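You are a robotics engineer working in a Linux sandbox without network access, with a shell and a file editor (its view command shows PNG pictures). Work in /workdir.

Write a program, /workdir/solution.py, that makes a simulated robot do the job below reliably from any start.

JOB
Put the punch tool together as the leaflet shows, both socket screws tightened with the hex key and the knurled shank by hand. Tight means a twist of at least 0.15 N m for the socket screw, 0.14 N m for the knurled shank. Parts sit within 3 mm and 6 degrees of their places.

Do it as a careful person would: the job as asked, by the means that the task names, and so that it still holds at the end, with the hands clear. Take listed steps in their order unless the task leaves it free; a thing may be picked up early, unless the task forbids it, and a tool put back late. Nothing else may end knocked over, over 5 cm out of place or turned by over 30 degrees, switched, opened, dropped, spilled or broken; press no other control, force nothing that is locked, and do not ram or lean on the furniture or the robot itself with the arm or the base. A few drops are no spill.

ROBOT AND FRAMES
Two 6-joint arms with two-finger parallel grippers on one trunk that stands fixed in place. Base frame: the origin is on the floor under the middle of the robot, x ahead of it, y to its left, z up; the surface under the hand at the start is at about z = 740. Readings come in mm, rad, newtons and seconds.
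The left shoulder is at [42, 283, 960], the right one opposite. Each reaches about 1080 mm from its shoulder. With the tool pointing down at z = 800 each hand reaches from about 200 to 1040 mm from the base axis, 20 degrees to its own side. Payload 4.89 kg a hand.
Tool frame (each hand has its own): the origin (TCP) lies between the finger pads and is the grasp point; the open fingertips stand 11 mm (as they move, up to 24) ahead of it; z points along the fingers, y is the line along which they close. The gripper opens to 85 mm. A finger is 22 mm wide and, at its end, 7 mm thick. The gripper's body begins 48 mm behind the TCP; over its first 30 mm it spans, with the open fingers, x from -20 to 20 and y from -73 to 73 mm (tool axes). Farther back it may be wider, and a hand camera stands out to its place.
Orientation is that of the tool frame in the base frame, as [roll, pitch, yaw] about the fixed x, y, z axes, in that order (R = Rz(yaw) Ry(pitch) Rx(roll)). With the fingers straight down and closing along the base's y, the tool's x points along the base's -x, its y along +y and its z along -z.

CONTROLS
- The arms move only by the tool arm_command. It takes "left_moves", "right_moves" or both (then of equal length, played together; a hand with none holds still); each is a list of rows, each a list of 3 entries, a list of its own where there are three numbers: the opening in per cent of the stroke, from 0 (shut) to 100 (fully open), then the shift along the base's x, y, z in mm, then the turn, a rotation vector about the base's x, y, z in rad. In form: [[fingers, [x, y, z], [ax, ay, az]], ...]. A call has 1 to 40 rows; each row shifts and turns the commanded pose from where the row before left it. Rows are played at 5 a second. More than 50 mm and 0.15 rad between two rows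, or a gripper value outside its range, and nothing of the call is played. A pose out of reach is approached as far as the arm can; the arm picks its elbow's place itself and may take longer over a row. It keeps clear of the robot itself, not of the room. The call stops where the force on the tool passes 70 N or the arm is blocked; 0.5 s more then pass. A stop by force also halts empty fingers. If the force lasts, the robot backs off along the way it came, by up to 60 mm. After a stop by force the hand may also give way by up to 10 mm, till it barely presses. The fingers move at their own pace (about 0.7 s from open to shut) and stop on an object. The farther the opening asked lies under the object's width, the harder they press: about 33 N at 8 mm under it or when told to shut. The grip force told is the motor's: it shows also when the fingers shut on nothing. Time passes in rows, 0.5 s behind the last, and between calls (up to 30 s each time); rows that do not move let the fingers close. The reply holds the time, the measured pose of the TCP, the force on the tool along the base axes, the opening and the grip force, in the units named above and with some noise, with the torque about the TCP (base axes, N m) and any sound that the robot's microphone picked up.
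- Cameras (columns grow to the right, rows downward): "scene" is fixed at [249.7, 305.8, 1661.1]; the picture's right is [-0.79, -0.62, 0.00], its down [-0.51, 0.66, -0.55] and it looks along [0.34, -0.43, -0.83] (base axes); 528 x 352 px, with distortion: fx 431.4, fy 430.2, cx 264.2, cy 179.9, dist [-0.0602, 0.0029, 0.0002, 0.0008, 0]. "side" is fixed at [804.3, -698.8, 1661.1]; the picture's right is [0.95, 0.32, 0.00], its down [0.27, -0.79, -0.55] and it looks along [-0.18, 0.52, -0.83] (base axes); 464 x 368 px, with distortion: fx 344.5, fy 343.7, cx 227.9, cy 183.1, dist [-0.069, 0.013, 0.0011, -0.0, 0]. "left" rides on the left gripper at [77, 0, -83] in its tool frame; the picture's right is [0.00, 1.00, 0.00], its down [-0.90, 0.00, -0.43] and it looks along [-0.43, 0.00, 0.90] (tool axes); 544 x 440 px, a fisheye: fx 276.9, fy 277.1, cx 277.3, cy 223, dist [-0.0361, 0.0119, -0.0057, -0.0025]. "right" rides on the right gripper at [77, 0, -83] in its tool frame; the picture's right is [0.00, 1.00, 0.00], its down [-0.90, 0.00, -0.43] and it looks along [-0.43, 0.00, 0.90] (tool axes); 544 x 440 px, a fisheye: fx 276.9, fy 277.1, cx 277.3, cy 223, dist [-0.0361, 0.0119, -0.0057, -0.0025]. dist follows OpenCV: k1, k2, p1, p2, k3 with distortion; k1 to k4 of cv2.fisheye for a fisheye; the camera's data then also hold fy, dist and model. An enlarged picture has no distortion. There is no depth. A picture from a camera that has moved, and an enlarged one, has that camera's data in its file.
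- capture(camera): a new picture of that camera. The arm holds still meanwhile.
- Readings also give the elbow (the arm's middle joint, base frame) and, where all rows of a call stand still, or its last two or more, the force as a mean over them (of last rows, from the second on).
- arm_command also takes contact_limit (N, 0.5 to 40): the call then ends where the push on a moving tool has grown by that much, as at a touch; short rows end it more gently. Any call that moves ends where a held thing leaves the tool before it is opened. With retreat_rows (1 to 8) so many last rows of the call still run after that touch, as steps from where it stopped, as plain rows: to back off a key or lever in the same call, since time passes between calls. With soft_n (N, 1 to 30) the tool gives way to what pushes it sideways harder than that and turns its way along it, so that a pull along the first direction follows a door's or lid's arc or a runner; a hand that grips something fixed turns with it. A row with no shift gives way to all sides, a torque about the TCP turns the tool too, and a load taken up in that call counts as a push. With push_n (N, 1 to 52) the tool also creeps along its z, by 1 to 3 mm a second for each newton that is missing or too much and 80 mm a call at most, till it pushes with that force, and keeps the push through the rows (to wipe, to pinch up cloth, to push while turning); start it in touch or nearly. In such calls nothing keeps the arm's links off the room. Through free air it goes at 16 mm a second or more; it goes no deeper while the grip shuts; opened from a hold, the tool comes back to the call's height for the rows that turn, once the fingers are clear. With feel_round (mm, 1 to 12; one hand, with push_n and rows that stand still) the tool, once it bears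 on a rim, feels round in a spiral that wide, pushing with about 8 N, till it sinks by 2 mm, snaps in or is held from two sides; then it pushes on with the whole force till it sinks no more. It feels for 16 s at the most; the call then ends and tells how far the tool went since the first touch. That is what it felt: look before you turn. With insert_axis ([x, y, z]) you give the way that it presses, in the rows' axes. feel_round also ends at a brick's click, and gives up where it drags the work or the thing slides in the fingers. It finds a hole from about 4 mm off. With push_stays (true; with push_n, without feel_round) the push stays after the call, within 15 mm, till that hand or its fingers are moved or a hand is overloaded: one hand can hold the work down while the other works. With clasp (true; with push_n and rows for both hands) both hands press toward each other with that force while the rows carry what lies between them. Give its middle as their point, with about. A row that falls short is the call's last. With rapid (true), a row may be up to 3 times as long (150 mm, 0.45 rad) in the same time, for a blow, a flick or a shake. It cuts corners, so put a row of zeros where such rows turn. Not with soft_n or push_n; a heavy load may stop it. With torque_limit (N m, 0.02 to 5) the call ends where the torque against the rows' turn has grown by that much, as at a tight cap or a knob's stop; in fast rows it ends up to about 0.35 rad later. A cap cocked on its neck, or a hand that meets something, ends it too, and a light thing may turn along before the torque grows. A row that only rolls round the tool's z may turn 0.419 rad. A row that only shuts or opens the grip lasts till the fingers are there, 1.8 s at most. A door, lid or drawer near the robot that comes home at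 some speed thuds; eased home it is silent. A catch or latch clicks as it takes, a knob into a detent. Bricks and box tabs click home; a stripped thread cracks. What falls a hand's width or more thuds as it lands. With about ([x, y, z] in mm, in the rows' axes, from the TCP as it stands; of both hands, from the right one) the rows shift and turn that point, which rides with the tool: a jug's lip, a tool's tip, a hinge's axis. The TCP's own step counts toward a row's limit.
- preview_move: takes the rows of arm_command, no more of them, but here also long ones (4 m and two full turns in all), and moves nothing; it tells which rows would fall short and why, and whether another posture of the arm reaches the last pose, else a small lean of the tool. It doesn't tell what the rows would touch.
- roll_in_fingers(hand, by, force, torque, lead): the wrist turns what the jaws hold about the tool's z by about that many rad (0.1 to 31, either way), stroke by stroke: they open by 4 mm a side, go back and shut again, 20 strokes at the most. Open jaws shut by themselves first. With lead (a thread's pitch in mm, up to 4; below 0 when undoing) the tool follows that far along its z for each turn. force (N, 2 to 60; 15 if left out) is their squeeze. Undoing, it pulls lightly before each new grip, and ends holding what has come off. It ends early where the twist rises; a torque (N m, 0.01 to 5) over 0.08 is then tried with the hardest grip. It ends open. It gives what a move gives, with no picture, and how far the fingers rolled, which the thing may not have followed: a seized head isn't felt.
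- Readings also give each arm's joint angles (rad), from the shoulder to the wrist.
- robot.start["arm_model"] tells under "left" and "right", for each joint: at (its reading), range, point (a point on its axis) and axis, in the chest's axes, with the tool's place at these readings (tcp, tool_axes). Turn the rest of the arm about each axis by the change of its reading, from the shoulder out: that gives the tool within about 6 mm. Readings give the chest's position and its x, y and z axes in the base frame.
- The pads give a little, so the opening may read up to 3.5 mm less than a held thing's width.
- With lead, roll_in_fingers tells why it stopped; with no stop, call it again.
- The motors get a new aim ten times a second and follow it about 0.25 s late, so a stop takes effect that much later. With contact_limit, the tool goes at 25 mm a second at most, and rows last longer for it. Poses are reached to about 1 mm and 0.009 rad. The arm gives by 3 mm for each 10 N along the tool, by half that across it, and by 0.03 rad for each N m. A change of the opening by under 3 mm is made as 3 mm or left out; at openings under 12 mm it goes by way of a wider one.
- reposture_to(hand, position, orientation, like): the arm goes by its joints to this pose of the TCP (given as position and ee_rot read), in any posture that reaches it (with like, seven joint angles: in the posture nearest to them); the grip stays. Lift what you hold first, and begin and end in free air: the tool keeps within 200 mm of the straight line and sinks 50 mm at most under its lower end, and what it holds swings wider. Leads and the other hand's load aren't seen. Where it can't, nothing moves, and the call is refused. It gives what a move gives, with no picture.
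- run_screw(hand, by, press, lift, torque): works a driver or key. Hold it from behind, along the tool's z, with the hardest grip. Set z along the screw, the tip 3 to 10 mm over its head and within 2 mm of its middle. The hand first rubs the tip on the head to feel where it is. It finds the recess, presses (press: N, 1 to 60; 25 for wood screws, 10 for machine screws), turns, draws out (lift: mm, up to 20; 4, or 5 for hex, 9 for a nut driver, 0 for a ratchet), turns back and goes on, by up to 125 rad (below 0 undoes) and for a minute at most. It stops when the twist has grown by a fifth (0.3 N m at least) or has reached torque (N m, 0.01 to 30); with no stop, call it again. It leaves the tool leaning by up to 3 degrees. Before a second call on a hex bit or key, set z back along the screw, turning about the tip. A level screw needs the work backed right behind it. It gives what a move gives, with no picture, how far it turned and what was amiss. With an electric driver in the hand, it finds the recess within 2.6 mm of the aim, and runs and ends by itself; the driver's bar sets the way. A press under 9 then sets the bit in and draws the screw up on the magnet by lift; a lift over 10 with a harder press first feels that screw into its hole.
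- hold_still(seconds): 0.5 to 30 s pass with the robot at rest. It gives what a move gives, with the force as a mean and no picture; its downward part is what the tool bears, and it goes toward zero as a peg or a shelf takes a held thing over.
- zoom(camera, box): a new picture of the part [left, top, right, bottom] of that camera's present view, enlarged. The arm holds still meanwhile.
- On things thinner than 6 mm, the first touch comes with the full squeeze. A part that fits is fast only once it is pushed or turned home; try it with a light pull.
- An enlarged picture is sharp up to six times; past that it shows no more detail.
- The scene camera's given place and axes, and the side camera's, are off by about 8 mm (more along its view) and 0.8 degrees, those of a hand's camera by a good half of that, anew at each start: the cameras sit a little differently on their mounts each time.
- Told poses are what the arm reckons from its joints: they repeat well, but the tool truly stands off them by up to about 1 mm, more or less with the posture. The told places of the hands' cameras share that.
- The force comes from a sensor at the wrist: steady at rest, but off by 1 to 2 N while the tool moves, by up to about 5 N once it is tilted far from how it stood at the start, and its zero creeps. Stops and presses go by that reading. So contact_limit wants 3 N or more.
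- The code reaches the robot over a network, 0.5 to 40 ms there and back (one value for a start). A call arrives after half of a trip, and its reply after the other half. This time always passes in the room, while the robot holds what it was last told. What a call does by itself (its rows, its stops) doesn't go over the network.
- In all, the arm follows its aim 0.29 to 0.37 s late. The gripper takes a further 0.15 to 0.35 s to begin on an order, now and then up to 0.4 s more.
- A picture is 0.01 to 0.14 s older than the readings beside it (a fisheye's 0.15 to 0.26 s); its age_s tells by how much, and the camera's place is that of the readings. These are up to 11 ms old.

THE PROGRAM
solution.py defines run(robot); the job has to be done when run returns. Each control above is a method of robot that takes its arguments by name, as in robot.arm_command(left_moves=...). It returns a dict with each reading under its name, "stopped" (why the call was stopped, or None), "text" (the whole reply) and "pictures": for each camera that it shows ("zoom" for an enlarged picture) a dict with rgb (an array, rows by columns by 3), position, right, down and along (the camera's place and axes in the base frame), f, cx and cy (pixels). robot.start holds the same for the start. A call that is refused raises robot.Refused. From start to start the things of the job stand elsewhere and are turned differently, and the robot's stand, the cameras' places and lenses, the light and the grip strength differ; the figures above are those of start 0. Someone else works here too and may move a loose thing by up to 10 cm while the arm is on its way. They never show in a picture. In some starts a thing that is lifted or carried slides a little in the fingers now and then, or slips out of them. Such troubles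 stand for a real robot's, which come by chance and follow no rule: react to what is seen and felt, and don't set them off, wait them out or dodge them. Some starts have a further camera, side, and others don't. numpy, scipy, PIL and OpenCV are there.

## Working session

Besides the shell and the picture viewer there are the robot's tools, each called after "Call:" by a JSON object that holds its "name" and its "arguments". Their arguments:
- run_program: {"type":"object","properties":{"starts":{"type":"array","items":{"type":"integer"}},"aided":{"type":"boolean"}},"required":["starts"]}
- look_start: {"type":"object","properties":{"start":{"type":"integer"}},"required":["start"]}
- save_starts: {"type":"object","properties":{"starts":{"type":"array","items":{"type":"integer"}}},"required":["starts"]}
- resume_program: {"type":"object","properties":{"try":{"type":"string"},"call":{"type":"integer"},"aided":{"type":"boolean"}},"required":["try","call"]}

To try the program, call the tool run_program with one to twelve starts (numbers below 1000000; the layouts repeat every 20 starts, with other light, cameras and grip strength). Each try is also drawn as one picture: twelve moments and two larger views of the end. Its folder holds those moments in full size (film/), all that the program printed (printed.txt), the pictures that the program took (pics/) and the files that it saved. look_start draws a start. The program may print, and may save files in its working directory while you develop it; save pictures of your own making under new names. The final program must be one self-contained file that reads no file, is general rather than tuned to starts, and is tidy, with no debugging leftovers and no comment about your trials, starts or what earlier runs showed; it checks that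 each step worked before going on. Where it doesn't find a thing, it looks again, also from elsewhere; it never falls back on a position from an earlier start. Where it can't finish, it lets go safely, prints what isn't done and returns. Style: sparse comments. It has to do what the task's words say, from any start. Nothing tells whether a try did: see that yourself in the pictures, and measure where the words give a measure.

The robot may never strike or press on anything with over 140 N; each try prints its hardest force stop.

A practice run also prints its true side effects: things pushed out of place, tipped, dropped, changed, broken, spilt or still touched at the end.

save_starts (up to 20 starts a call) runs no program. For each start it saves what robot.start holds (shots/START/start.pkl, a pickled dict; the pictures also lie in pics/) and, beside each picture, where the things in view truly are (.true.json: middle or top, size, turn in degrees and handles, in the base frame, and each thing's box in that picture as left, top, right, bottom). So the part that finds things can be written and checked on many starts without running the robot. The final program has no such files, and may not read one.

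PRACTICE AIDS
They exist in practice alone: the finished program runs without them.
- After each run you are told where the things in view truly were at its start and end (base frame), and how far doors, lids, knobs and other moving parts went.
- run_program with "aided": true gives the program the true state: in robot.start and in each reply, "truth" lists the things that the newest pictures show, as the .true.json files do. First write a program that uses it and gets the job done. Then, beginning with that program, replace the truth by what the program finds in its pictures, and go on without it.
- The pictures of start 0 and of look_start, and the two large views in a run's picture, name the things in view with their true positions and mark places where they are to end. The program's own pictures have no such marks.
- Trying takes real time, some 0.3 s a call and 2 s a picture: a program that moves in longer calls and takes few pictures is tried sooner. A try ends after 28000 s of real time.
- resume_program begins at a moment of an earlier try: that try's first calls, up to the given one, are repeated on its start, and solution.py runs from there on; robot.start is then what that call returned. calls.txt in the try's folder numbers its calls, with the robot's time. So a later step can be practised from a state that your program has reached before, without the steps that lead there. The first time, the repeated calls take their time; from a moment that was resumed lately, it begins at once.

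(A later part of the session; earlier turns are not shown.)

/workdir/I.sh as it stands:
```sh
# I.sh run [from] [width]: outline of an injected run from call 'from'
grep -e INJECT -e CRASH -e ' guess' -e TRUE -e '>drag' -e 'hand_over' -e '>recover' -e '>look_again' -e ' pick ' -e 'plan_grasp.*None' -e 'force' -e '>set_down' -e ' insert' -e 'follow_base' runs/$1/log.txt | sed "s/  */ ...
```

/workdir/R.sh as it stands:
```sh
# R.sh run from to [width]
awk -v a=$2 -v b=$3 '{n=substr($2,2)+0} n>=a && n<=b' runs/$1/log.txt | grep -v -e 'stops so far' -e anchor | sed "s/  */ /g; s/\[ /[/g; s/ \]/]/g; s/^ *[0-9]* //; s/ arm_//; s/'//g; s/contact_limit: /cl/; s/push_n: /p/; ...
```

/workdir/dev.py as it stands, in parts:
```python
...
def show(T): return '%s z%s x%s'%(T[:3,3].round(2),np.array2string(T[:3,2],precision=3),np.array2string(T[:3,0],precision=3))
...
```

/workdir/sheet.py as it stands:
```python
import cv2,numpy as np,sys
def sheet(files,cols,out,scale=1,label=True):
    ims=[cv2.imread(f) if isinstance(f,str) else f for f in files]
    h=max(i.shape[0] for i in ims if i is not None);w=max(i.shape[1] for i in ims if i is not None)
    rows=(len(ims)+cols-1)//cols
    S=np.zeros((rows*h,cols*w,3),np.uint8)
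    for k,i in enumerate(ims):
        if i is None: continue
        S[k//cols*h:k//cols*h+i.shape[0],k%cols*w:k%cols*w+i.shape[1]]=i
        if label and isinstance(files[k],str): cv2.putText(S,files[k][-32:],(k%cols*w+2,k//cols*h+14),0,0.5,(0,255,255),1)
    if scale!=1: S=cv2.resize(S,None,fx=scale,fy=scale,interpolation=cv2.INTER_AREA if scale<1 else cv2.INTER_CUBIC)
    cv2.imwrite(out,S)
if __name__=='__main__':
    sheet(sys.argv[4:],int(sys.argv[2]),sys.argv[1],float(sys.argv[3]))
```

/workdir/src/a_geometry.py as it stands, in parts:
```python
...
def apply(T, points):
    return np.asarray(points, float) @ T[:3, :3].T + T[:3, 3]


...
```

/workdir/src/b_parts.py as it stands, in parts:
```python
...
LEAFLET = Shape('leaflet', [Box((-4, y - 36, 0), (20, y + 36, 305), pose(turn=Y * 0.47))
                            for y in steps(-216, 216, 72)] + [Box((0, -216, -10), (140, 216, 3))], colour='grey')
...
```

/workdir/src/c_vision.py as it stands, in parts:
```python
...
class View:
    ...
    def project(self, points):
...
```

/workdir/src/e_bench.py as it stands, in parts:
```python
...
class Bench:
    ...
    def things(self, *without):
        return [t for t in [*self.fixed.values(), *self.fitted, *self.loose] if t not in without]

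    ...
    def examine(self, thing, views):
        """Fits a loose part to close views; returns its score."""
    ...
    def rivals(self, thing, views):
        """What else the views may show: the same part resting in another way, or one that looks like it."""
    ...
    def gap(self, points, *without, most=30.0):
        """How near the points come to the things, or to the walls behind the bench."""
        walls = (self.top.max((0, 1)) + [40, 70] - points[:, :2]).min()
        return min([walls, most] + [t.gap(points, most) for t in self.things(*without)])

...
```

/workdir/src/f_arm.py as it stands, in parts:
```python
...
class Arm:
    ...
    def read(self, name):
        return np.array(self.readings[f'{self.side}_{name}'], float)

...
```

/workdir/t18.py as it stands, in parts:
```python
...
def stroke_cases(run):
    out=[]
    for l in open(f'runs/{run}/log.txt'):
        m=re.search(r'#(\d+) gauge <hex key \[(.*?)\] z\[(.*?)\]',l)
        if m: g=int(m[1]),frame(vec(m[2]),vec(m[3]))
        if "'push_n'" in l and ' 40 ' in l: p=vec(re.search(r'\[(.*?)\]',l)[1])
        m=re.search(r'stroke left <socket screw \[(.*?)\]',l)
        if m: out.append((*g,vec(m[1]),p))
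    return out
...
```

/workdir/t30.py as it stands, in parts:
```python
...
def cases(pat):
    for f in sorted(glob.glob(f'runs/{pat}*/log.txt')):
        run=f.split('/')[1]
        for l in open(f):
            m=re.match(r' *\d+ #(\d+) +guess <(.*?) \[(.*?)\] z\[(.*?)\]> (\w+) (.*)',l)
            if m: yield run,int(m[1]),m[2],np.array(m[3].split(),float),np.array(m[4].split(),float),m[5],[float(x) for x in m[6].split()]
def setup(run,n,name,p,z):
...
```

```bash
cd /workdir && sh R.sh 030_start162 625 1200 200 | grep -e '{p4}' -e ' stroke' | awk '{printf "%s | ", $0; if (NR%2==0) print ""}' | sed 's/ op 17.[0-9]//; s/z\[0. 0. 1.\]//; s/stroke left <socket screw//' | cut -c1-150; grep -i -e FINAL runs/030_start162/log.txt | cut -c1-200
```

```text
#633 . l 40 {p4} [627.4 -169.7 926.7] F [1.6 -1.2 3.5] Tz 0.02 q-2.8  | #635  [628.9 -167.5 767.2] > = False | 
#640 . l 40 {p4} [628.5 -170.5 927.2] F [1.2 -1.6 1.7] Tz -0.01 q-2.8  | #642  [629.2 -168.2 768.5] > = False | 
#647 . l 40 {p4} [628.3 -169.4 930.1] F [2.2 -0.6 1.] Tz 0.01 q-2.8  | #648  [629.5 -167.7 768.5] > = False | 
#653 . l 40 {p4} [629.7 -169.2 930.4] F [1.9 0.5 2.2] Tz 0.00 q-2.8  | #654  [629. -167.4 768.5] > = False | 
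#659 . l 40 {p4} [630.1 -169.7 930.4] F [0.8 0.4 4.7] Tz 0.00 q-2.8  | #660  [629.4 -167.9 768.5] > = False | 
#665 . l 40 {p4} [628.2 -168.2 929.5] F [0.5 -0.5 1.6] Tz -0.01 q-2.8  | #666  [629.3 -168.2 768.5] > = False | 
#704 . l 40 {p4} [626.8 -167.9 930.1] F [2. 0.6 2.3] Tz -0.02 q-2.8  | #705  [628.7 -167.8 768.5] > = False | 
#710 . l 40 {p4} [626.8 -168.4 929.9] F [1.9 0.2 1.2] Tz 0.00 q-2.8  | #711  [629. -167.4 768.5] > = False | 
#716 . l 40 {p4} [627.3 -169.9 930.6] F [2.2 0.5 4.1] Tz 0.01 q-2.8  | #717  [629. -167.4 768.5] > = False | 
#722 . l 40 {p4} [628.2 -167.5 930.3] F [2.3 -0.3 4.] Tz -0.01 q-2.8  | #723  [628.7 -167.8 768.5] > = False | 
#755 . l 40 {p4} [627.7 -169.4 930.7] F [2.5 0.3 1.7] Tz 0.00 q-2.8  | #756  [628.9 -167.7 768.5] > = False | 
#761 . l 40 {p4} [627.3 -169.5 927.6] F [1.2 -1. 1.7] Tz 0.01 q-2.8  | #763  [628.6 -168. 768.4] > = False | 
#768 . l 40 {p4} [628.7 -170. 930.1] F [2.3 0.1 2.3] Tz -0.01 q-2.8  | #770  [629.1 -167.5 769.8] > = False | 
#775 . l 40 {p4} [628.1 -168.5 928.5] F [1.9 -0.1 1.5] Tz 0.00 q-2.8  | #777  [628.6 -167.7 769.1] > = False | 
#782 . l 40 {p4} [628.4 -168.7 928.6] F [1.9 -0.1 1.5] Tz 0.00 q-2.8  | #784  [628.8 -167.8 769.2] > = False | 
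#789 . l 40 {p4} [628.2 -168.9 928.9] F [2. -0.1 1.3] Tz 0.00 q-2.8  | #791  [628.8 -167.8 769.7] > = False | 
#796 . l 40 {p4} [627.3 -169.7 930.1] F [1.9 0.4 1.5] Tz 0.00 q-2.8  | #798  [628.6 -168. 770.5] > = False | 
#803 . l 40 {p4} [628.9 -168.5 930.2] F [1.9 0. 2.1] Tz -0.02 q-2.8  | #805  [628.9 -167.4 770.6] > = False | 
#810 . l 40 {p4} [628.1 -168.2 928.9] F [1.4 -0.2 3.4] Tz 0.00 q-2.8  | #812  [628.5 -168. 769.6] > = False | 
#817 . l 40 {p4} [627.9 -168.1 928.9] F [2.6 -0.1 4.1] Tz 0.02 q-2.8  | #819  [628.6 -168. 769.4] > = False | 
#824 . l 40 {p4} [627.6 -169.5 928.9] F [1.6 0.4 2.4] Tz 0.01 q-2.8  | #826  [628.7 -167.7 769.4] > = False | 
#831 . l 40 {p4} [628. -169. 930.] F [1.4 -0.5 1.8] Tz -0.03 q-2.8  | #833  [628.7 -167.8 770.6] > = False | 
#838 . l 40 {p4} [627.9 -169. 930.] F [2.4 0.7 3.8] Tz 0.01 q-2.8  | #840  [628.7 -167.7 770.5] > = False | 
#845 . l 40 {p4} [628.3 -168.7 929.8] F [1.9 0. 2.1] Tz 0.00 q-2.8  | #847  [628.5 -168. 770.3] > = False | 
#852 . l 40 {p4} [629.4 -168.3 930.] F [2. 0. 2.6] Tz 0.00 q-2.8  | #854  [628.7 -167.7 770.5] > = False | 
#859 . l 40 {p4} [629.3 -168.7 930.] F [1.6 0.9 3.] Tz 0.00 q-2.8  | #861  [628.5 -167.8 770.9] > = False | 
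#866 . l 40 {p4} [627.4 -168.1 928.9] F [2.1 -0.4 3.] Tz -0.01 q-2.8  | #868  [628.6 -167.7 769.7] > = False | 
#873 . l 40 {p4} [628.5 -167.9 929.9] F [2.5 0.5 3.8] Tz -0.01 q-2.8  | #875  [628.7 -167.7 770.4] > = False | 
#880 . l 40 {p4} [628.6 -169.3 929.8] F [1.7 1. 2.5] Tz -0.01 q-2.8  | #882  [628.6 -167.8 770.4] > = False | 
#887 . l 40 {p4} [626.4 -169.3 929.9] F [2.1 0.5 2.5] Tz -0.01 q-2.8  | #889  [628.7 -167.8 770.8] > = False | 
#894 . l 40 {p4} [628.7 -166.9 929.7] F [2.2 0.4 4.7] Tz -0.02 q-2.8  | #896  [628.8 -167.4 770.4] > = False | 
#901 . l 40 {p4} [628.4 -167.7 929.9] F [2. -0.1 4.8] Tz 0.00 q-2.8  | #903  [628.9 -167.3 770.1] > = False | 
#908 . l 40 {p4} [628.8 -167.4 930.] F [1.9 0. 1.6] Tz -0.01 q-2.8  | #910  [628.9 -167.4 770.5] > = False | 
#915 . l 40 {p4} [628.9 -169. 929.7] F [1.7 -0.3 2.7] Tz -0.01 q-2.8  | #917  [628.9 -167.4 769.7] > = False | 
#922 . l 40 {p4} [626.8 -168.1 929.5] F [2. -0.3 1.1] Tz -0.01 q-2.8  | #924  [628.6 -167.6 770.] > = False | 
#929 . l 40 {p4} [628.9 -168.3 930.] F [1.8 -0.1 2.7] Tz -0.02 q-2.8  | #931  [628.7 -167.7 770.6] > = False | 
#936 . l 40 {p4} [627.9 -167.7 929.] F [1.4 -0.4 2.] Tz -0.03 q-2.8  | #938  [629. -167.3 769.3] > = False | 
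#943 . l 40 {p4} [626.8 -168.1 929.6] F [1.7 -0.1 1.6] Tz -0.01 q-2.8  | #945  [628.8 -167.9 770.4] > = False | 
#950 . l 40 {p4} [628.4 -168.1 929.7] F [1.8 0.3 5.3] Tz -0.03 q-2.8  | #952  [628.9 -167.3 770.] > = False | 
#957 . l 40 {p4} [627. -168. 929.2] F [1.7 0.2 1.3] Tz -0.03 q-2.8  | #959  [628.6 -167.6 770.] > = False | 
#964 . l 40 {p4} [627.6 -167.3 929.7] F [2.4 -0.1 4.2] Tz 0.00 q-2.8  | #966  [628.9 -167.3 770.3] > = False | 
#971 . l 40 {p4} [628.4 -168.6 929.8] F [2. 0.8 5.1] Tz -0.01 q-2.8  | #973  [628.8 -167.9 770.3] > = False | 
#978 . l 40 {p4} [628.2 -168.7 929.7] F [2.3 0.7 4.4] Tz -0.02 q-2.8  | #980  [628.9 -167.9 770.1] > = False | 
#985 . l 40 {p4} [627.4 -168.4 928.9] F [1.7 0.1 1.2] Tz -0.01 q-2.8  | #987  [628.6 -167.7 769.5] > = False | 
#992 . l 40 {p4} [626.6 -168.5 928.5] F [1.5 -0.1 2.4] Tz -0.01 q-2.8  | #994  [628.5 -167.7 769.5] > = False | 
#999 . l 40 {p4} [628.8 -168.5 929.6] F [1.6 0.6 4.6] Tz -0.01 q-2.8  | #1001  [629. -167.7 770.2] > = False | 
#1006 . l 40 {p4} [627.2 -168.8 929.6] F [2.2 -0.9 3.1] Tz -0.03 q-2.8  | #1008  [628.7 -167.6 770.1] > = False | 
#1013 . l 40 {p4} [627.1 -168. 928.7] F [0.8 1. 2.3] Tz -0.01 q-2.8  | #1015  [628.5 -167.8 769.6] > = False | 
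#1020 . l 40 {p4} [626.8 -168.4 929.5] F [2.2 -0.5 1.6] Tz -0.01 q-2.8  | #1022  [628.8 -167.8 770.] > = False | 
#1027 . l 40 {p4} [626.8 -169.2 929.6] F [2.5 -0.5 4.8] Tz -0.02 q-2.8  | #1029  [628.7 -167.7 770.3] > = False | 
#1034 . l 40 {p4} [627.4 -167.8 928.4] F [1.6 0.2 1.4] Tz 0.01 q-2.8  | #1036  [629. -167.2 769.] > = False | 
#1041 . l 40 {p4} [626.3 -169.9 929.4] F [2.4 -0.8 4.] Tz -0.01 q-2.8  | #1043  [629. -167.7 770.3] > = False | 
#1048 . l 40 {p4} [628.8 -168.4 929.4] F [1.7 0.4 1.7] Tz 0.00 q-2.8  | #1050  [628.9 -167.4 769.9] > = False | 
#1055 . l 40 {p4} [626.9 -168.8 929.4] F [2.6 -0.1 4.5] Tz -0.02 q-2.8  | #1057  [628.9 -167.5 770.2] > = False | 
#1062 . l 40 {p4} [627.3 -168. 929.4] F [2.7 0.4 3.5] Tz 0.02 q-2.8  | #1064  [628.8 -167.7 769.9] > = False | 
#1069 . l 40 {p4} [626.9 -167.8 929.4] F [2.6 0.7 4.6] Tz 0.01 q-2.8  | #1071  [628.7 -167.8 769.9] > = False | 
2580 #1092 FINAL base [ 608.4 -150.5  740. ] cpu 293
```

```bash
cd /workdir && grep -h 'search socket screw 2' runs/029_*/log.txt | sed 's/.* d \[//; s/\] a / /; s/ s / /' | python3 -c "
import sys,numpy as np
A=np.array([[float(x) for x in l.split()] for l in sys.stdin]);A=A[A[:,3]<0.008]
print(len(A));print(np.percentile(A,[0,1,5,25,50,75,95,99,100],axis=0).round(2))"; cat src/c_vision.py | sed -n 150,298p
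```

```text
227
[[-0.9  -2.   -1.5   0.    0.46]
 [-0.5  -1.25 -1.4   0.    0.46]
 [-0.4  -0.7  -1.17  0.    0.48]
 [-0.1  -0.25 -0.7   0.    0.5 ]
 [ 0.    0.   -0.4   0.    0.51]
 [ 0.1   0.2  -0.1   0.    0.52]
 [ 0.5   0.77  0.4   0.    0.55]
 [ 0.87  1.7   0.8   0.    0.56]
 [ 1.1   2.1   1.    0.01  0.57]]
        """The shape's edges that show: points and tangents in its own frame, and weights."""
        local, tangents, weights = shape.outline(apply(inv(at), self.eye))
        seen = self.shows(apply(at, local), others) if len(local) else []
        return local[seen], tangents[seen], weights[seen]

    def support(self, poses, local, tangents, weights, radius):
        """For each pose, the weight of those edges that have a match within the radius."""
        some = slice(None, None, len(local) // 110 + 1)
        pixels, ahead = (self.project(p[some] @ poses[:, :3, :3].transpose(0, 2, 1) + poses[:, None, :3, 3])
                         for p in (local, local + 0.1 * tangents))
        du, dv = np.moveaxis(ahead - pixels, -1, 0)
        direction = np.round(np.arctan2(-du, dv) * 8 / PI).astype(int) % 8
        cells = np.clip(np.round(pixels), 0, np.array(self.rgb.shape[1::-1]) - 1).astype(int)
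        inside = (abs(cells - pixels) < 1).all(-1)
        return (self.near(radius)[cells[..., 1], cells[..., 0], direction] * inside) @ weights[some] * some.step / 255

    def trace(self, shape, at, others=()):
        """The shape's edges that show: points in its own frame, pixels, normals and weights."""
        local, tangents, weights = self.edges(shape, at, others)
        pixels = self.project(apply(at, local))
        along = unit(self.project(apply(at, local + 0.1 * tangents)) - pixels)
        return local, pixels, along[:, ::-1] * [1, -1], weights


def nearest_edges(view, pixels, normals, reach):
    """How far along each normal the best edge lies, and how clear it is."""
    step = max(0.5, reach / 10)
    offsets = np.arange(-20, 21) * step
    field = sample(view.field(step / 2 if step > 1 else 0), pixels[:, None] + normals[:, None] * offsets[:, None])
    answer = np.maximum((field * doubled(normals)[:, None]).sum(-1), 0)
    a, b, c = answer[:, :-2], answer[:, 1:-1], answer[:, 2:]
    worth = b * (b >= a) * (b > c) * np.exp(-0.5 * (offsets[1:-1] / reach) ** 2)
    best = np.arange(len(pixels)), worth.argmax(1)
    fine = (a[best] - c[best]) / (2 * (a[best] - 2 * b[best] + c[best]) - 1e-9)
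    return offsets[1:-1][best[1]] + step * np.clip(fine, -1, 1), worth[best]


def refine(shape, start, views, spread, reach=2.0, others=(), axes=None, mount=None, slack=0.25):
    """Fits a pose to the edges in the views; returns it with the share of edges that agree.

    spread holds the expected error of start along and about the given axes. With mount,
    the camera's offset is fitted too, in place."""
    axes = pose(apply(start, shape.middle)) if axes is None else axes
    inner = inv(axes) @ start
    origin = np.zeros(6) if mount is None else mount.copy()
    sigma = np.r_[spread, [] if mount is None else MOUNT_SPREAD]
    n = len(sigma)
    q = np.zeros(n + 2 * len(views))
    scales = [v.scale(apply(start, shape.middle)) for v in views]

    def posed(q):
        d = q[:n] * sigma
        if mount is not None:
            mount[:] = origin + d[6:]
        return axes @ pose(d[:3], d[3:6]) @ inner

    score = 0.0
    for stage in np.geomspace(reach, 0.35, 3 if reach < 3 else 5):
        traces = [v.trace(shape, posed(q), others) for v in views]
        for _ in range(4):
            H, g, agree, total = np.eye(len(q)), -q.copy(), 0.0, 10.0
            for k, (view, scale, (local, _, normals, weights)) in enumerate(zip(views, scales, traces)):
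                if len(local) < 5:
                    continue
                own = slice(n + 2 * k, n + 2 * k + 2)
                J = np.zeros((len(local), len(q)))
                nudged = [view.project(apply(posed(q + 1e-3 * e), local)) for e in np.eye(len(q))[:n]]
                pixels = view.project(apply(posed(q), local))
                J[:, :n] = ((np.array(nudged) - pixels) * normals).sum(-1).T / (1e-3 * scale)
                J[:, own] = normals * slack
                width = max(stage * scale, 1.2)
                gap, clear = nearest_edges(view, pixels + q[own] * slack * scale, normals, width)
                w = weights * clear * min(1.0, 60 / weights.sum()) / (0.8 * width / scale) ** 2
                H += J.T @ (J * w[:, None])
                g += J.T @ (w * gap / scale)
                agree, total = agree + weights @ clear, total + weights.sum()
            q += np.linalg.solve(H, g)
            score = agree / total
    return posed(q), score


def search(shape, start, views, spread, others=(), axes=None, slack=0.25):
    """As refine, but first tries thousands of poses, so that start may be far off."""
    axes = pose(apply(start, shape.middle)) if axes is None else axes
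    random = np.random.default_rng(0)
    kept, best = np.zeros((1, 6)), start
    for jitter, width, keep in ((1.2, 1.3, 60), (0.4, 0.8, 20), (0.15, 0.5, 10), (0.06, 0.3, 1)):
        tried = np.vstack([kept, random.choice(kept, 2500) + jitter * random.normal(size=(2500, 6))])
        moves = np.tile(pose(), (len(tried), 1, 1))
        moves[:, :3, 3] = (tried * spread)[:, :3]
        moves[:, :3, :3] = Rotation.from_rotvec((tried * spread)[:, 3:]).as_matrix()
        poses = axes @ moves @ inv(axes) @ start
        scores = -0.002 * (tried ** 2).sum(1)
        for view in views:
            local, tangents, weights = view.edges(shape, best, others)
            radius = width * max(1, spread[0] / 5) * view.scale(apply(best, shape.middle))
            scores += view.support(poses, local, tangents, weights, radius) / (weights.sum() + 20) / len(views)
        kept, best = tried[np.argsort(-scores)[:keep]], poses[scores.argmax()]
    return refine(shape, best, views, spread, 1.0, others, axes, slack=slack)


def evenness(thing, views, others):
    """How well a round thing's outline shows on its weakest side, as a share of how it shows on the whole."""
    agree, total = np.zeros((2, 4))
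    for view in views:
        _, pixels, normals, weights = view.trace(*thing, others)
        if len(pixels) > 4:
            middle = view.project(thing.middle)
            turns = bearing(normals.T) - bearing(view.project(thing.middle + thing.at[:3, 2]) - middle)
            sides = (np.round(2 * turns / PI).astype(int) + 2 * (((pixels - middle) * normals).sum(1) < 0)) % 4
            _, clear = nearest_edges(view, pixels, normals, max(0.5 * view.scale(thing.middle), 1.2))
            agree += np.bincount(sides, weights * clear, 4)
            total += np.bincount(sides, weights, 4)
    mean = (agree.sum() + 0.01) / (total.sum() + 1)
    return ((agree / mean + 1) / (total + 1)).min()


def align(shape, rough, views, mount):
    """Fits the pose of a large thing together with the camera's offset, which is changed in place."""
    dots, sigma = Thing(shape, pose()).dots, np.r_[10, 10, 3, 0.06, MOUNT_SPREAD]
    seen = [v.project(apply(search(shape, rough, [v], [9, 9, 4, 0.005, 0.005, 0.04])[0], dots)) for v in views]

    def posed(q):
        mount[:] = (q * sigma)[4:]
        return rough @ pose(q[:3] * sigma[:3], Z * q[3] * sigma[3])

    def misfit(q):
        points = apply(posed(q), dots)
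        return np.r_[q, np.ravel([v.project(points) - pixels for v, pixels in zip(views, seen)]) / 8]

    start = posed(least_squares(misfit, np.zeros(10), loss='soft_l1').x)
    return refine(shape, start, views, [8, 8, 5, 0.002, 0.002, 0.03], 4, mount=mount)


def anchor(view, things, point, screens, reach):
    """Shifts the view until the things, above all those near the point, show where they are; returns the score."""
    found = []
    for shape, at in things:
        local, pixels, normals, weights = view.trace(shape, at, [t for t in things + screens if t.at is not at])
        found.append((pixels, doubled(normals), weights / (1 + (norm(apply(at, local) - point, axis=1) / 25) ** 2)))
    pixels, directions, weights = (np.concatenate(v) for v in zip(*found))
    if len(pixels) < 20:
        return 0.0
    grid = np.moveaxis(np.indices((17, 17)) - 8, 0, -1).reshape(-1, 2)
    for step in np.array([reach / 8, 0.09]) * view.scale(point):
        field = sample(view.field(max(1.0, 0.7 * step)), pixels + step * grid[:, None])
        scores = (field * directions).sum(-1) @ weights / weights.sum()
        view.centre += step * grid[scores.argmax()]
    return scores.max()
```

```bash
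cd /workdir && grep -n 'INJECT' runs/030_start160/log.txt | tail -3; tail -3 runs/030_start160/printed.txt | cut -c1-300; sh I.sh 030_start160 150 170 | tail -60
```

```text
186: 341 #158 INJECT drop die button 1 9 [ 591.4 -285.1  847.9]
264: 459 #215 INJECT drop die button 3 22 [ 575.3 -333.8  848. ]
341: 578 #273 INJECT drop stripper plate 8 30 [775.2  81.8 902.6]
Trying again: the die button slipped out of the fingers.
Trying again: the stripper plate slipped out of the fingers.
Stopped: no stripper plate could be found and taken. Not done: stripper plate, socket screw, socket screw, guide pillar, guide pillar, die spring, die spring, guide bush, guide bush, punch bar, round punch, round punch, head plate, knurled shank.
#151 guess <die button [586.4 -328.2 740.1] z[-0.004 -0.006 1.]> True 0.65
#151 TRUE [586.8 -328. 752.4] [([432.0, -7.0, 752.0], 0), ([586.0, -328.0, 752.0], 0)]
#157 pick right = True
#158 INJECT drop die button 1 9 [591.4 -285.1 847.9]
#159 >recover the die button slipped out of the fingers
#161 >look_again 0
#175 guess <die button [433.5 -6.4 739.2] z[0.001 -0.012 1.]> True 0.69
#175 TRUE [433.1 -6.9 752.2] [([432.0, -7.0, 752.0], 0), ([596.0, -348.0, 749.0], 90)]
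#181 pick left = True
#186 . l arm_ 5 {contact_limit: 4} [599.8 -198.4 806.5] F [-0.1 0. 1.] Tz 0.01 op 18.7 q0.2 stopped in row 4 (left hand): the force on the tool changed by as much as was 
#187 . l arm_ 4 {contact_limit: 8} [599.8 -198.8 806.2] F [-0.4 -0.8 0.9] Tz -0.01 op 18.7 q0.2 stopped in row 3 (left hand): the force on the tool changed by as much as 
#193 insert left [600.3 -198. 754.] z[0. 0. 1.] 14 = 9.09
#197 . l arm_ 6 {contact_limit: 5} [600.2 -197.6 810.8] F [-0.5 1.2 1.2] Tz 0.01 op 0.0 q0.7 stopped in row 5 (left hand): the force on the tool changed by as much as was
#208 guess <die button [602.1 -359.2 748.3] z[-0.448 0.894 -0.013]> True 0.59
#208 TRUE [597.3 -347.7 749.1] [([600.0, -198.0, 766.0], 1), ([596.0, -348.0, 749.0], 90)]
#214 pick right = True
#214 insert right [600.5 -102. 754.] z[0. 0. 1.] 14 = None
#214 >set_down right
#215 INJECT drop die button 3 22 [575.3 -333.8 848.]
#216 >recover the die button slipped out of the fingers
#218 >look_again 0
#231 guess <die button [556.2 -284.5 749.2] z[0.274 -0.961 -0.026]> True 0.60
#231 TRUE [559.5 -296.1 749.4] [([600.0, -198.0, 766.0], 1), ([559.0, -296.0, 749.0], 90)]
#237 pick right = True
#242 . r arm_ 3 {contact_limit: 4} [586. -110.1 798.5] F [-0.3 2.8 -1.2] Tz -0.26 op 18.4 q-0.2 stopped in row 3 (right hand): the force on the tool changed by as much as
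#243 . r arm_ 2 {contact_limit: 8} [586. -110.1 798.4] F [0.4 2.3 0.1] Tz -0.20 op 18.4 q-0.2 stopped in row 2 (right hand): the force on the tool changed by as much as w
#249 insert right [600.5 -102. 754.] z[0. 0. 1.] 14 = 7.85
#254 . r arm_ 6 {contact_limit: 5} [600.5 -101.7 810.6] F [0.1 0.8 1.] Tz 0.01 op 0.0 q0.3 stopped in row 5 (right hand): the force on the tool changed by as much as was 
#265 guess <stripper [845. 178.5 739.8] z[0. -0. 1.]> True 0.57
#265 TRUE [845.6 180.1 749.1] [([845.0, 180.0, 749.0], 0)]
#272 pick left = True
#273 INJECT drop stripper 8 30 [775.2 81.8 902.6]
#274 >recover the stripper slipped out of the fingers
#276 >look_again 0
#289 guess <stripper [650.9 -80.9 771.9] z[0.912 -0.006 -0.411]> False 0.10 0.54 0.29
#289 TRUE [660.1 -80.2 767.7] [([841.0, 70.0, 750.0], 180)]
#289 >look_again 1
#327 guess <stripper [844.7 63.2 738.6] z[-0.314 0.246 0.917]> False 0.36 0.61 0.50
#327 TRUE [842.6 68.6 745.6] [([841.0, 70.0, 750.0], 180)]
#327 >look_again 2
#353 >look_again 3
#381 >look_again 4
#409 >look_again 5
#437 >look_again 6
#465 >look_again 7
#493 >look_again 8
#519 >look_again 9
#547 >look_again 10
#575 >look_again 11
#603 >look_again 12
#631 >look_again 13
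```

```bash
cd /workdir; sh R.sh 030_start160 274 355 260 | grep -v '^#[0-9]* \. ' ; ls runs/030_start160/o03*.jpg runs/030_start160/o028*.jpg
```

```text
#274 !insert the stripper plate slipped out of the fingers
#274 >recover the stripper plate slipped out of the fingers
#276 recover = None
#276 fell_into right <stripper plate [613.4 -150.1 768.] z[0. 0. 1.]> 24 = False
#276 >look_again 0
#285 spotted missing []
#285 look_again = None
#289 guess <stripper plate [650.9 -80.9 771.9] z[0.912 -0.006 -0.411]> False 0.10 0.54 0.29
#289 examine <stripper plate [651.4 -80.2 771.5] z[0.916 0.003 -0.4]> 0.10
#289 TRUE [660.1 -80.2 767.7] [([841.0, 70.0, 750.0], 180)]
#289 >look_again 1
#301 >park left
#302 park = None
#322 spotted missing []
#322 look_again = None
#327 guess <stripper plate [844.7 63.2 738.6] z[-0.314 0.246 0.917]> False 0.36 0.61 0.50
#327 examine <stripper plate [844.4 67.1 736.4] z[-0.184 0.148 0.972]> 0.36
#327 TRUE [842.6 68.6 745.6] [([841.0, 70.0, 750.0], 180)]
#327 >look_again 2
#353 spotted <socket screw [661.9 -31.8 740.3] z[0.605 -0.777 0.176]> <knurled shank [441.8 -147.5 753.1] z[-0.141 -0.989 0.051]> <socket screw [883. 108.9 749.3] z[-0.765 0.588 -0.264]> missing [stripper plate]
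#353 look_again = None
#353 >look_again 3
runs/030_start160/o0289_exam_stripper_plate.jpg
runs/030_start160/o0327_exam_stripper_plate.jpg
```

```bash
cd /workdir && cat src/b_parts.py; cat t26.py; cat t38.py
```

```text
# ---------------------------------------------------------------- the parts

def pair(radius, low, high, x, y, chamfer=0.01):
    return [hole(radius, low, high, x, side * y, chamfer) for side in (-1, 1)]


BASE = Shape('base', [Box((-42, -105, 0), (42, 105, 28))],
             pair(8.15, 6, 28, -8, 82, 1) + pair(10.15, 14, 28, -8, 48, 1)
             + pair(4.15, 14, 28, 20, 48, 1) + pair(4.15, 14, 28, 20, 18, 1), 'grey')
DOWEL = Shape('dowel pin', [Cylinder(4, 0, 38, 1)], colour='grey')
BUTTON = Shape('die button', [Cylinder(10, 0, 24, 1)], [hole(4.5, 0, 24)], 'grey')
STRIPPER = Shape('stripper plate', [Box((-27, -62, 13), (27, 62, 19)), Box((3.3, -62, 0), (27, 62, 13))],
                 pair(5, 13, 19, -13, 48) + pair(4.3, 1.2, 19, 15, 48) + pair(4.3, 0, 2.4, 15, 48, 1.2)
                 + pair(4.3, 1.2, 19, 15, 18) + pair(4.3, 0, 2.4, 15, 18, 1.2), 'grey')
SCREW = Shape('socket screw', [Cylinder(3.9, 0, 27, 0.3), Cylinder(6.5, 27, 35, 0.3)], [hole(3.2, 31, 35)], 'grey')
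PILLAR = Shape('guide pillar', [Cylinder(8, 0, 110, 2)], colour='grey')
SPRING = Shape('die spring', [Cylinder(12.8, 0, 41)], [hole(8.75, 0, 41)], 'red')
BUSH = Shape('guide bush', [Cylinder(14, 0, 4, 0.5), Cylinder(11, 3, 24, 0.5)], [hole(8.2, 0, 24, chamfer=0.5)], 'gold')
BAR = Shape('punch bar', [Box((-15, -100, 0), (15, 100, 12))],
            pair(11.2, 0, 12, 0, 82, 1) + pair(4.5, 0, 12, 0, 48, 1), 'grey')
PUNCH = Shape('round punch', [Cylinder(4, 0, 42), Cylinder(7, 42, 50, 0.5)], colour='gold')
HEAD = Shape('head plate', [Box((-15, -100, 0), (15, 100, 7)), Cylinder(4.9, 6, 19, 1)], pair(8.7, 0, 7, 0, 82), 'blue')
SHANK = Shape('knurled shank', [Cylinder(13.5, 0, 13, 0.3), Cylinder(13.4, 2, 36.3, 2)], colour='grey')
RACK = Shape('rack', [Box((-45, -100, 0), (45, 100, 32)), Box((-45, -118, 0), (45, 118, 12))],
             [hole(5.2, 14, 32, x, y) for x in (-25, 25) for y in (-75, -25, 25, 75) if min(x, y) < 0]
             + [hole(9.2, 14, 32, 25, y) for y in (25, 75)])
TRESTLE = Shape('trestle', [Box((-58, -82, 0), (58, 82, 12))]
                + [Box((-46, y - 4.5, 0), (46, y + 4.5, 20)) for y in (-62, 62)])
STAND = Shape('key stand', [Box((-14, -14, 0), (14, 14, 56)), Box((-25, -30, 0), (25, 30, 12))], [hole(5.5, 14, 56)])
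BLADE = Shape('blade', [Box((-2.95, -1.7, 0), (2.95, 1.7, 125), pose(turn=Z * k * PI / 3)) for k in range(3)], step=0.4)
KEY = Shape('hex key', [Cylinder(3.3, 0, 130), Cylinder(9, -42.3, 42.3, 2, pose(Z * 130, Y * PI / 2))], colour='gold')
MARGIN = Shape('lower margin of the leaflet', [Box((0, -210, 0), (30, 210, 1))], colour='grey')
SHEET = Shape('sheet', [Box((0, -210, 0), (1, 210, 297), pose(turn=Y * 0.47))])
LEAFLET = Shape('leaflet', [Box((-4, y - 36, 0), (20, y + 36, 305), pose(turn=Y * 0.47))
                            for y in steps(-216, 216, 72)] + [Box((0, -216, -10), (140, 216, 3))], colour='grey')

# In the leaflet's order: the part, where its foot sits on the base, and how far above that it starts to enter.
STEPS = [(shape, (x, side * y, z), entry) for shape, x, y, z, entry in (
    (DOWEL, 20, 48, 14, 14), (BUTTON, -8, 48, 14, 14), (STRIPPER, 5, 0, 28, 24), (SCREW, 20, 18, 27.5, 19.5),
    (PILLAR, -8, 82, 5, 23), (SPRING, -8, 82, 28, 87), (BUSH, -8, 82, 69, 46), (BAR, -8, 0, 73, 42),
    (PUNCH, -8, 48, 43, 42), (HEAD, -8, 0, 93, 22), (SHANK, -8, 0, 105, 7)) for side in ((-1, 1) if y else (0,))]
KIT = [shape for shape, _, _ in STEPS] + [KEY]
PLATES = (STRIPPER, BAR, HEAD)
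PRESS_FITS = (DOWEL, BUTTON, BAR)
LOOKALIKES = {DOWEL: [SCREW], SCREW: [DOWEL], BUTTON: [SHANK]}
TUMBLES = {STRIPPER: (Y * PI / 2, Y * PI, -0.41 * Y), BAR: (Y * PI / 2,), HEAD: (Y * PI / 2, Y * PI, 2.27 * Y),
           KEY: (1.525 * X,)}
SHANK_THREAD, SHANK_PITCH = 5.0, 1.5
HOLE_FLOOR = 14

# The width between the pads, the height of the fingertips in a straight grip, and that of a slanted grip.
GRIPS = {DOWEL: (8, 24, 31), BUTTON: (20, 15.5, 22), STRIPPER: (54, 3, 14.5), SCREW: (13, 28, 31), PILLAR: (16, 82, 65),
         SPRING: (25, 24, 28), BUSH: (22, 9, 21), BAR: (30, -4, 1.5), PUNCH: (14, 42.5, 46), HEAD: (30, -4, 1.5),
         SHANK: (27, 17, 24), KEY: (18, 106, 100)}
# The hand leans a little against the key's axis, so that its camera sees the tip past the handle.
KEY_GRIP, KEY_HANDLE = pose(3 * X, -0.08 * Y), 130 * Z


def fingertip(opening):
    """How far the fingertips stand ahead of the TCP."""
    return np.sqrt(57 ** 2 - (opening / 2 - 5) ** 2) - 32.8


@functools.cache
def gripper(opening):
    """Its first four solids are the fingers' ends."""
    h, t = opening / 2, fingertip(opening)
    finger = [((-11, h, t - 38), (11, h + 7, t)), ((-7.5, h + 7, t - 40), (7.5, h + 13, t - 6)),
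              ((-15, h, t - 46), (15, h + 20, t - 38)), ((-16, h - 2, t - 60), (16, h + 33, t - 46)),
              ((-20, 0.6 * h, t - 76), (20, min(76, h + 46), t - 60)),
              ((-20, 0, -103), (20, min(76, h + 63), min(-50, t - 74)))]
    solids = [Box(low, high, pose(turn=Z * side)) for low, high in finger for side in (0, PI)]
    return Shape('gripper', solids + [Box((-20, -30, -70), (20, 30, -48)), Cylinder(39, -215, -103),
                                      Box((-58, -17, -126), (-33, 17, -86)), Box((62, -18, -122), (92, 18, -85)),
                                      Box((36, -18, -130), (101, 18, -102))])
exec(open('/workdir/dev.py').read())
import re
cv2.setNumThreads(1)
class R:
    start=pickle.load(open('shots/15/start.pkl','rb'))
def job_at(run,n):
    j=Job(R());j.bench,_=bench_at(run,n);return j
def topmap(b,f,extra=()):
    im=np.full((900,1500,3),255,np.uint8)
    P=lambda p:np.int32(np.c_[700-p[:,1],1100-p[:,0]])
    cv2.polylines(im,[P(b.top[:,0])],True,(0,120,200),1)
    for t in b.things()+list(extra):
        for s in t.shape.skins: cv2.polylines(im,[cv2.convexHull(P(apply(t.at,s)))],True,(0,0,255) if t in extra else (0,0,0),1)
    for x in range(300,1100,100): cv2.putText(im,str(x),(5,1100-x),0,.5,(0,0,0))
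    for y in range(-700,700,100): cv2.putText(im,str(y),(690-y,890),0,.5,(0,0,0))
    cv2.imwrite(f,im)
if __name__=='__main__':
    j=job_at('026_start115',129);b=j.bench
    t=b.first_choice(HEAD);print(show(t.at))
    for d,tool,w in grasps(t):
        print(d,[round(b.room(tool,o,t),2) for o in (w,w+4,w+14)],[j.reaches(a,tool) for a in j.arms],[(x.shape.name,round(x.gap(apply(tool,gripper(w).skin)),1)) for x in b.things(t) if x.gap(apply(tool,gripper(w).skin))<10])
    topmap(b,'/tmp/m.png')
exec(open('/workdir/t30.py').read().split("if __name__")[0])
out=[]
for c in cases(sys.argv[1]):
    if SHAPES[c[2]].round and len(c[6])>1 and 'shank' not in c[2]:
        b,t,vs=setup(*c[:5])
        r=b.identify(t,vs)
        out.append('%s #%d %s %s>%s %s'%(c[0][-3:],c[1],c[2][-5:],c[5][0],str(r)[0],t.middle.round() if r else ''))
print(*out,sep=' | ')
```

View /workdir/runs/030_start160/o0327_exam_stripper_plate.jpg

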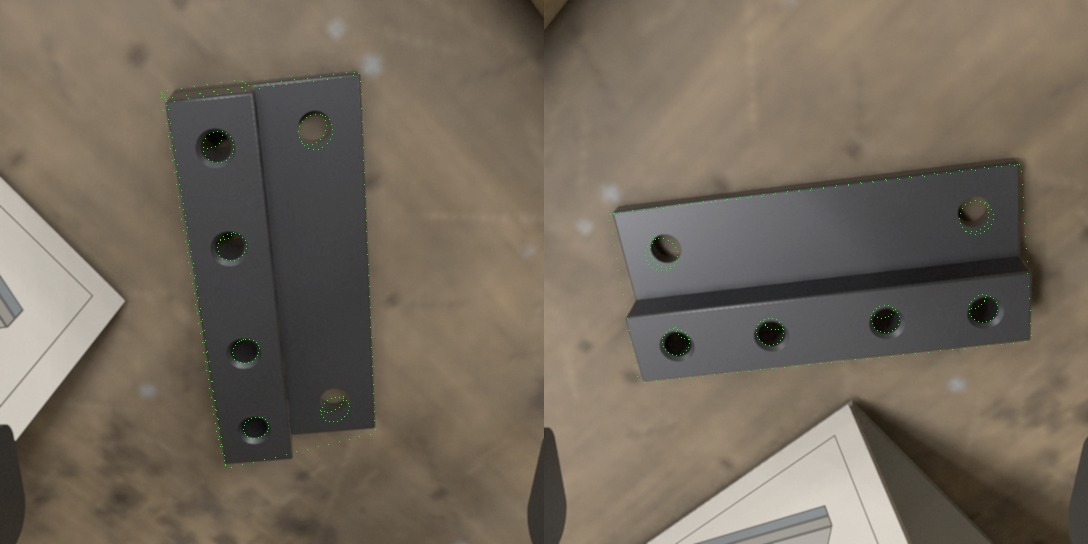

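```bash
cd /workdir && cat t30.py; grep -n 'def ' dev.py; grep -n 'spotted' runs/030_start160/log.txt | cut -c1-400 | head -5
```

```text
exec(open('/workdir/dev.py').read())
import re
cv2.setNumThreads(1)
def cases(pat):
    for f in sorted(glob.glob(f'runs/{pat}*/log.txt')):
        run=f.split('/')[1]
        for l in open(f):
            m=re.match(r' *\d+ #(\d+) +guess <(.*?) \[(.*?)\] z\[(.*?)\]> (\w+) (.*)',l)
            if m: yield run,int(m[1]),m[2],np.array(m[3].split(),float),np.array(m[4].split(),float),m[5],[float(x) for x in m[6].split()]
def setup(run,n,name,p,z):
    b,cs=bench_at(run,n)
    calls={int(l.split()[0]):l.split()[-1] for l in open(f'runs/{run}/calls.txt')}
    ks=[k for k in range(n-4,n+1) if calls.get(k)=='zoom'][-2:]
    vs=[]
    log=open(f'runs/{run}/log.txt').read()
    side={'l':'left','r':'right'}[re.search(r'#%d +\. (\w)'%(ks[-1]-1),log)[1]]
    for k in ks:
        c=load(pic_of(run,k));vs.append(View(c,cs[side],[Thing(gripper(85),tool_of(c))]))
    t=Thing(SHAPES[name],frame(p,z))
    b.loose=[u for u in b.loose if u.shape is not t.shape and KIT.index(u.shape)>KIT.index(t.shape)]+[t]
    return b,t,vs
if __name__=='__main__':
    for c in cases('02[5-9]'):
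        if c[5]=='False' or c[6][0]<.4 or max(c[6])>c[6][0]+.04: print(*c)
5:def load(f):
10:def truth(s):
16:def overlay(v,items,crop=True,size=400,gamma=0.75):
27:def show(T): return '%s z%s x%s'%(T[:3,3].round(2),np.array2string(T[:3,2],precision=3),np.array2string(T[:3,0],precision=3))
28:def raw_score(s,T,vs):
34:def dims(make,d0,T,vs,spread,reach=4,rng=(2,.8,.4)):
44:def tool_of(c):
47:def cal(m):
49:def survey_views(s):
61:def bench_of(s):
64:def pic_of(run,n):
70:def bench_at(run,n):
77:def survey_of(run):
84:def captures(run,a,b_):
39:  85 #46 spotted <socket screw [661.6 -31.8 741.4] z[ 0.603 -0.772  0.2  ]> <knurled shank [ 442.8 -147.5  753.8] z[-0.191 -0.982  0.009]> <socket screw [663.4  -7.  757. ] z[ 0.777 -0.234 -0.585]> missing []
169: 310 #146 spotted <die button [433.5  -6.4 739.2] z[ 0.001 -0.012  1.   ]> missing []
200: 367 #170 spotted <die button [ 602.1 -359.2  748.3] z[-0.448  0.894 -0.013]> missing []
278: 487 #227 spotted <die button [ 556.2 -284.5  749.2] z[ 0.274 -0.961 -0.026]> missing []
355: 604 #285 spotted missing []
```

```bash
cd /workdir && cat > t40.py <<'E'
exec(open('/workdir/t30.py').read().split("if __name__")[0])
for c in cases('030_start160'):
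    if c[1]==327:
        b,t,vs=setup(*c[:5]);b.loose.remove(t)
        for r in b.rivals(t,vs):
            s=b.examine(r,vs);print(show(r.at),s,[(u.shape.name,round(u.gap(r.skin,hollow=not u.shape.round),1)) for u in b.things() if u.gap(r.skin)<5])
        L=b.fixed[LEAFLET];print(show(L.at))
        for v in vs: print(v.project(apply(L.at,np.array([[0,210,0],[0,-210,0.]]))))
E
python3 t40.py; grep -i -e 'side eff' -A6 runs/030_start160/printed.txt | head; ls runs/030_start160 | grep -v -e '^o' -e '^bench'
```

```text
[863.25  51.99 760.12] z[ 0.019 -0.029 -0.999] x[ 0.995 -0.093  0.022] 0.18494913593167048 [('leaflet', np.float64(-12.0))]
[843.34  69.01 759.43] z[-0.035  0.016 -0.999] x[-0.994  0.102  0.036] 0.15552505169642636 [('leaflet', np.float64(-9.1))]
[ 853.33 -156.41  740.41] z[ 0.001 -0.001  1.   ] x[ 1.    -0.017 -0.001]
[[  215.23   270.39]
 [-1924.03 -1760.04]]
[[ 276.66  322.07]
 [-295.12  811.36]]
calls.txt
film
film.png
log.txt
pics
printed.txt
solution.py
```

```bash
cd /workdir; ls runs/030_start160/film; python3 sheet.py /tmp/s.png 2 0.8 $(ls runs/030_start160/film/*.png | sed -n '1p;7p')
```

```text
00_0s.png
01_48s.png
02_83s.png
03_162s.png
04_235s.png
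05_337s.png
06_467s.png
07_653s.png
08_958s.png
09_1195s.png
10_1425s.png
11_1670s.png
```

View /tmp/s.png

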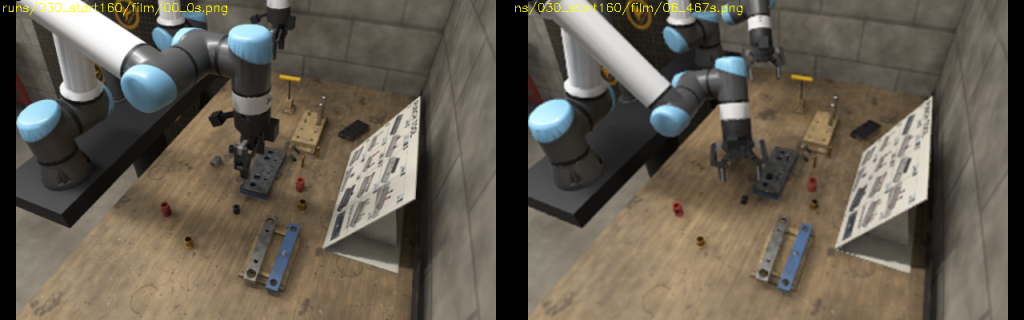

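```bash
cd /workdir && python3 sheet.py /tmp/s.png 2 0.8 $(ls runs/030_start160/film/*.png | sed -n '8p;12p')
```

```text
(no output)
```

View /tmp/s.png

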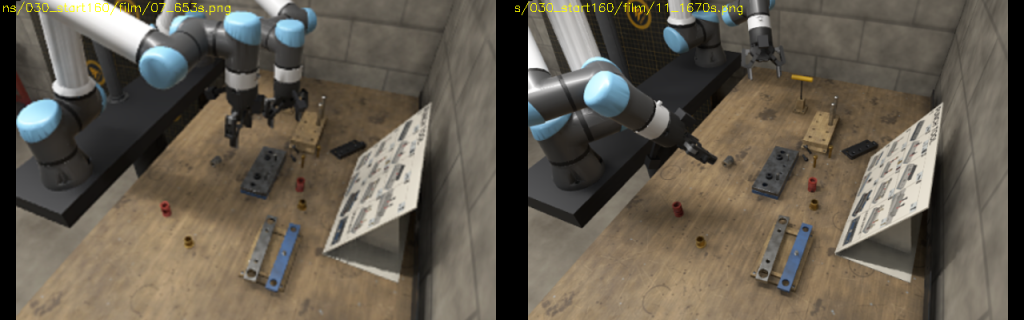

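```bash
cd /workdir && for r in 166 172; do n=$(grep -m1 'finds no way' runs/030_start$r/log.txt | awk '{print substr($2,2)}'); echo == $r $n; sh R.sh 030_start$r $((n-9)) $((n+1)) 170 | head -24; done; sed -n 1,75p src/a_geometry.py
```

```text
== 166 61
#52 . l 1 [654.3 148.3 889.] F [0. -0.4 -0.1] Tz 0.00 op 21.7 q-0.6 
#53 . l 14 [664.9 139.3 826.2] F [0. -0.2 0.2] Tz 0.00 op 21.7 q0.2 
#54 . l 5 {cl5} [664.8 139.1 802.8] F [-0.2 -0.3 0.3] Tz -0.01 op 21.7 q0.2 
#55 search dowel pin 1 d [0. 0.1 0.] a 0.004 s 0.58
#56 . l 1 [664.8 139.4 802.7] F [-0.1 1. 0.1] Tz -0.01 op 8.0 q0.2 
#57 . l 5 [664.4 139.1 827.2] F [0. -0.7 -0.3] Tz -0.01 op 8.0 q0.2 
#57 pick left <dowel pin [665.1 139. 754.4] z[-0.001 0. 1.]> [665. 139. 802.6] z[0.001 -0. -1.] 8 14 = True
#57 INJECT shift [10. -0.8 0.] -0.04 was [607.7 -151.1 740.]
#58 . l 14 [635.4 -200.9 828.6] F [-0.2 -0.1 0.1] Tz 0.00 op 8.0 q0.1 
#59 . r 6 [496.9 -358.1 966.] F [0.6 1.2 0.9] Tz -0.01 op 85.0 q-1.6 
#61 !insert the base is not where it was
#61 >recover the base is not where it was
#61 >follow_base
#61 >park left
#61 !park the left arm finds no way to [550. 450. 1060.]
#61 !follow_base the left arm finds no way to [550. 450. 1060.]
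#61 !recover the left arm finds no way to [550. 450. 1060.]
#61 >recover the left arm finds no way to [550. 450. 1060.]
#61 >set_down left
#61 plan_setting_down left = [504.9 85.1 788.3] z[-0. 0. -1.]
#62 . l 13 [504.3 84.7 812.9] F [-0.3 0. 0.] Tz -0.01 op 8.0 q-0.4 
== 172 788
#779 . l 1 [704.4 178.1 944.6] F [-0.7 0.7 -0.1] Tz 0.03 op 30.0 q1.0 
#780 . l 10 [715.9 188.4 898.4] F [-0.4 0.4 0.3] Tz 0.04 op 30.0 q1.5 
#781 . l 8 {cl5} [715.8 188.4 860.9] F [-0.6 0. 0.] Tz 0.03 op 30.0 q1.5 
#782 search guide pillar 1 d [0.4 0.3 -0.2] a 0.007 s 0.54
#783 . l 1 [715.3 188.5 861.] F [-3. 0.4 0.5] Tz 0.01 op 15.6 q1.5 
#784 . l 5 [716. 188.3 886.] F [-1. 0. -1.7] Tz 0.03 op 15.6 q1.5 
#784 pick left <guide pillar [715.6 188.8 754.4] z[-0. 0.001 1.]> [715.6 188.9 860.6] z[0. -0.001 -1.] 16 14 = True
#784 INJECT shift [4.7 -1.8 0.] 0.01 was [608.6 -150.9 740.]
#785 . l 25 [606.5 -234.4 886.7] F [-0.6 0.3 -1.2] Tz 0.02 op 15.6 q0.2 
#786 . r 6 [492.1 -358.6 965.4] F [-1. -1. 2.3] Tz -0.05 op 85.2 q-1.6 
#788 !insert the base is not where it was
#788 >recover the base is not where it was
#788 >follow_base
#788 >park left
#788 !park the left arm finds no way to [550. 450. 1060.]
#788 !follow_base the left arm finds no way to [550. 450. 1060.]
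#788 !recover the left arm finds no way to [550. 450. 1060.]
#788 >recover the left arm finds no way to [550. 450. 1060.]
#788 >set_down left
#788 plan_setting_down left = [464.7 -224.7 846.8] z[0. 0. -1.]
#788 >park right
#789 . r 15 [550.1 -449.4 1059.9] F [0.8 -0.2 0.5] Tz -0.02 op 85.2 q-0.3 
#789 park = None
"""Assembles the punch tool. Lengths are in mm, angles in rad, poses are 4 x 4 matrices."""
import functools
import itertools

import cv2
import numpy as np
from numpy.linalg import inv, norm
from scipy.optimize import least_squares
from scipy.spatial.transform import Rotation

PI = np.pi
X, Y, Z = np.eye(3)
HANDS = ('left', 'right')
TABLE = 740.0


# ---------------------------------------------------------------- geometry

def pose(place=(0, 0, 0), turn=(0, 0, 0)):
    T = np.eye(4)
    T[:3, :3] = cv2.Rodrigues(np.array(turn, float))[0]
    T[:3, 3] = place
    return T


def apply(T, points):
    return np.asarray(points, float) @ T[:3, :3].T + T[:3, 3]


def unit(v):
    return v / (norm(v, axis=-1, keepdims=True) + 1e-12)


def frame(place, z, x=X):
    """The pose with this z axis whose x axis is nearest to x."""
    z = unit(np.asarray(z, float))
    y = np.cross(z, x)
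    y = unit(y if norm(y) > 1e-6 else np.cross(z, np.roll(x, 1)))
    T = pose(place)
    T[:3, :3] = np.c_[np.cross(y, z), y, z]
    return T


def downward(place, yaw=0.0):
    """The tool's pose with the fingers straight down and the camera facing that way."""
    return frame(place, -Z, -heading(yaw))


def turn_between(A, B):
    return Rotation.from_matrix(B[:3, :3] @ A[:3, :3].T).as_rotvec()


def turned_about(point, turn):
    return pose(point, turn) @ pose(-np.asarray(point, float))


def heading(angle):
    return np.array([np.cos(angle), np.sin(angle), 0.0])


def bearing(v):
    return np.arctan2(v[1], v[0])


def angle_between(a, b):
    return np.arctan2(norm(np.cross(a, b)), a @ b)


def steps(a, b, step):
    n = max(1, int(round(abs(b - a) / step)))
    return a + (b - a) * (np.arange(n) + 0.5) / n


def between(A, B, step, turn):
    """Poses on the straight way from A to B, without A."""
```

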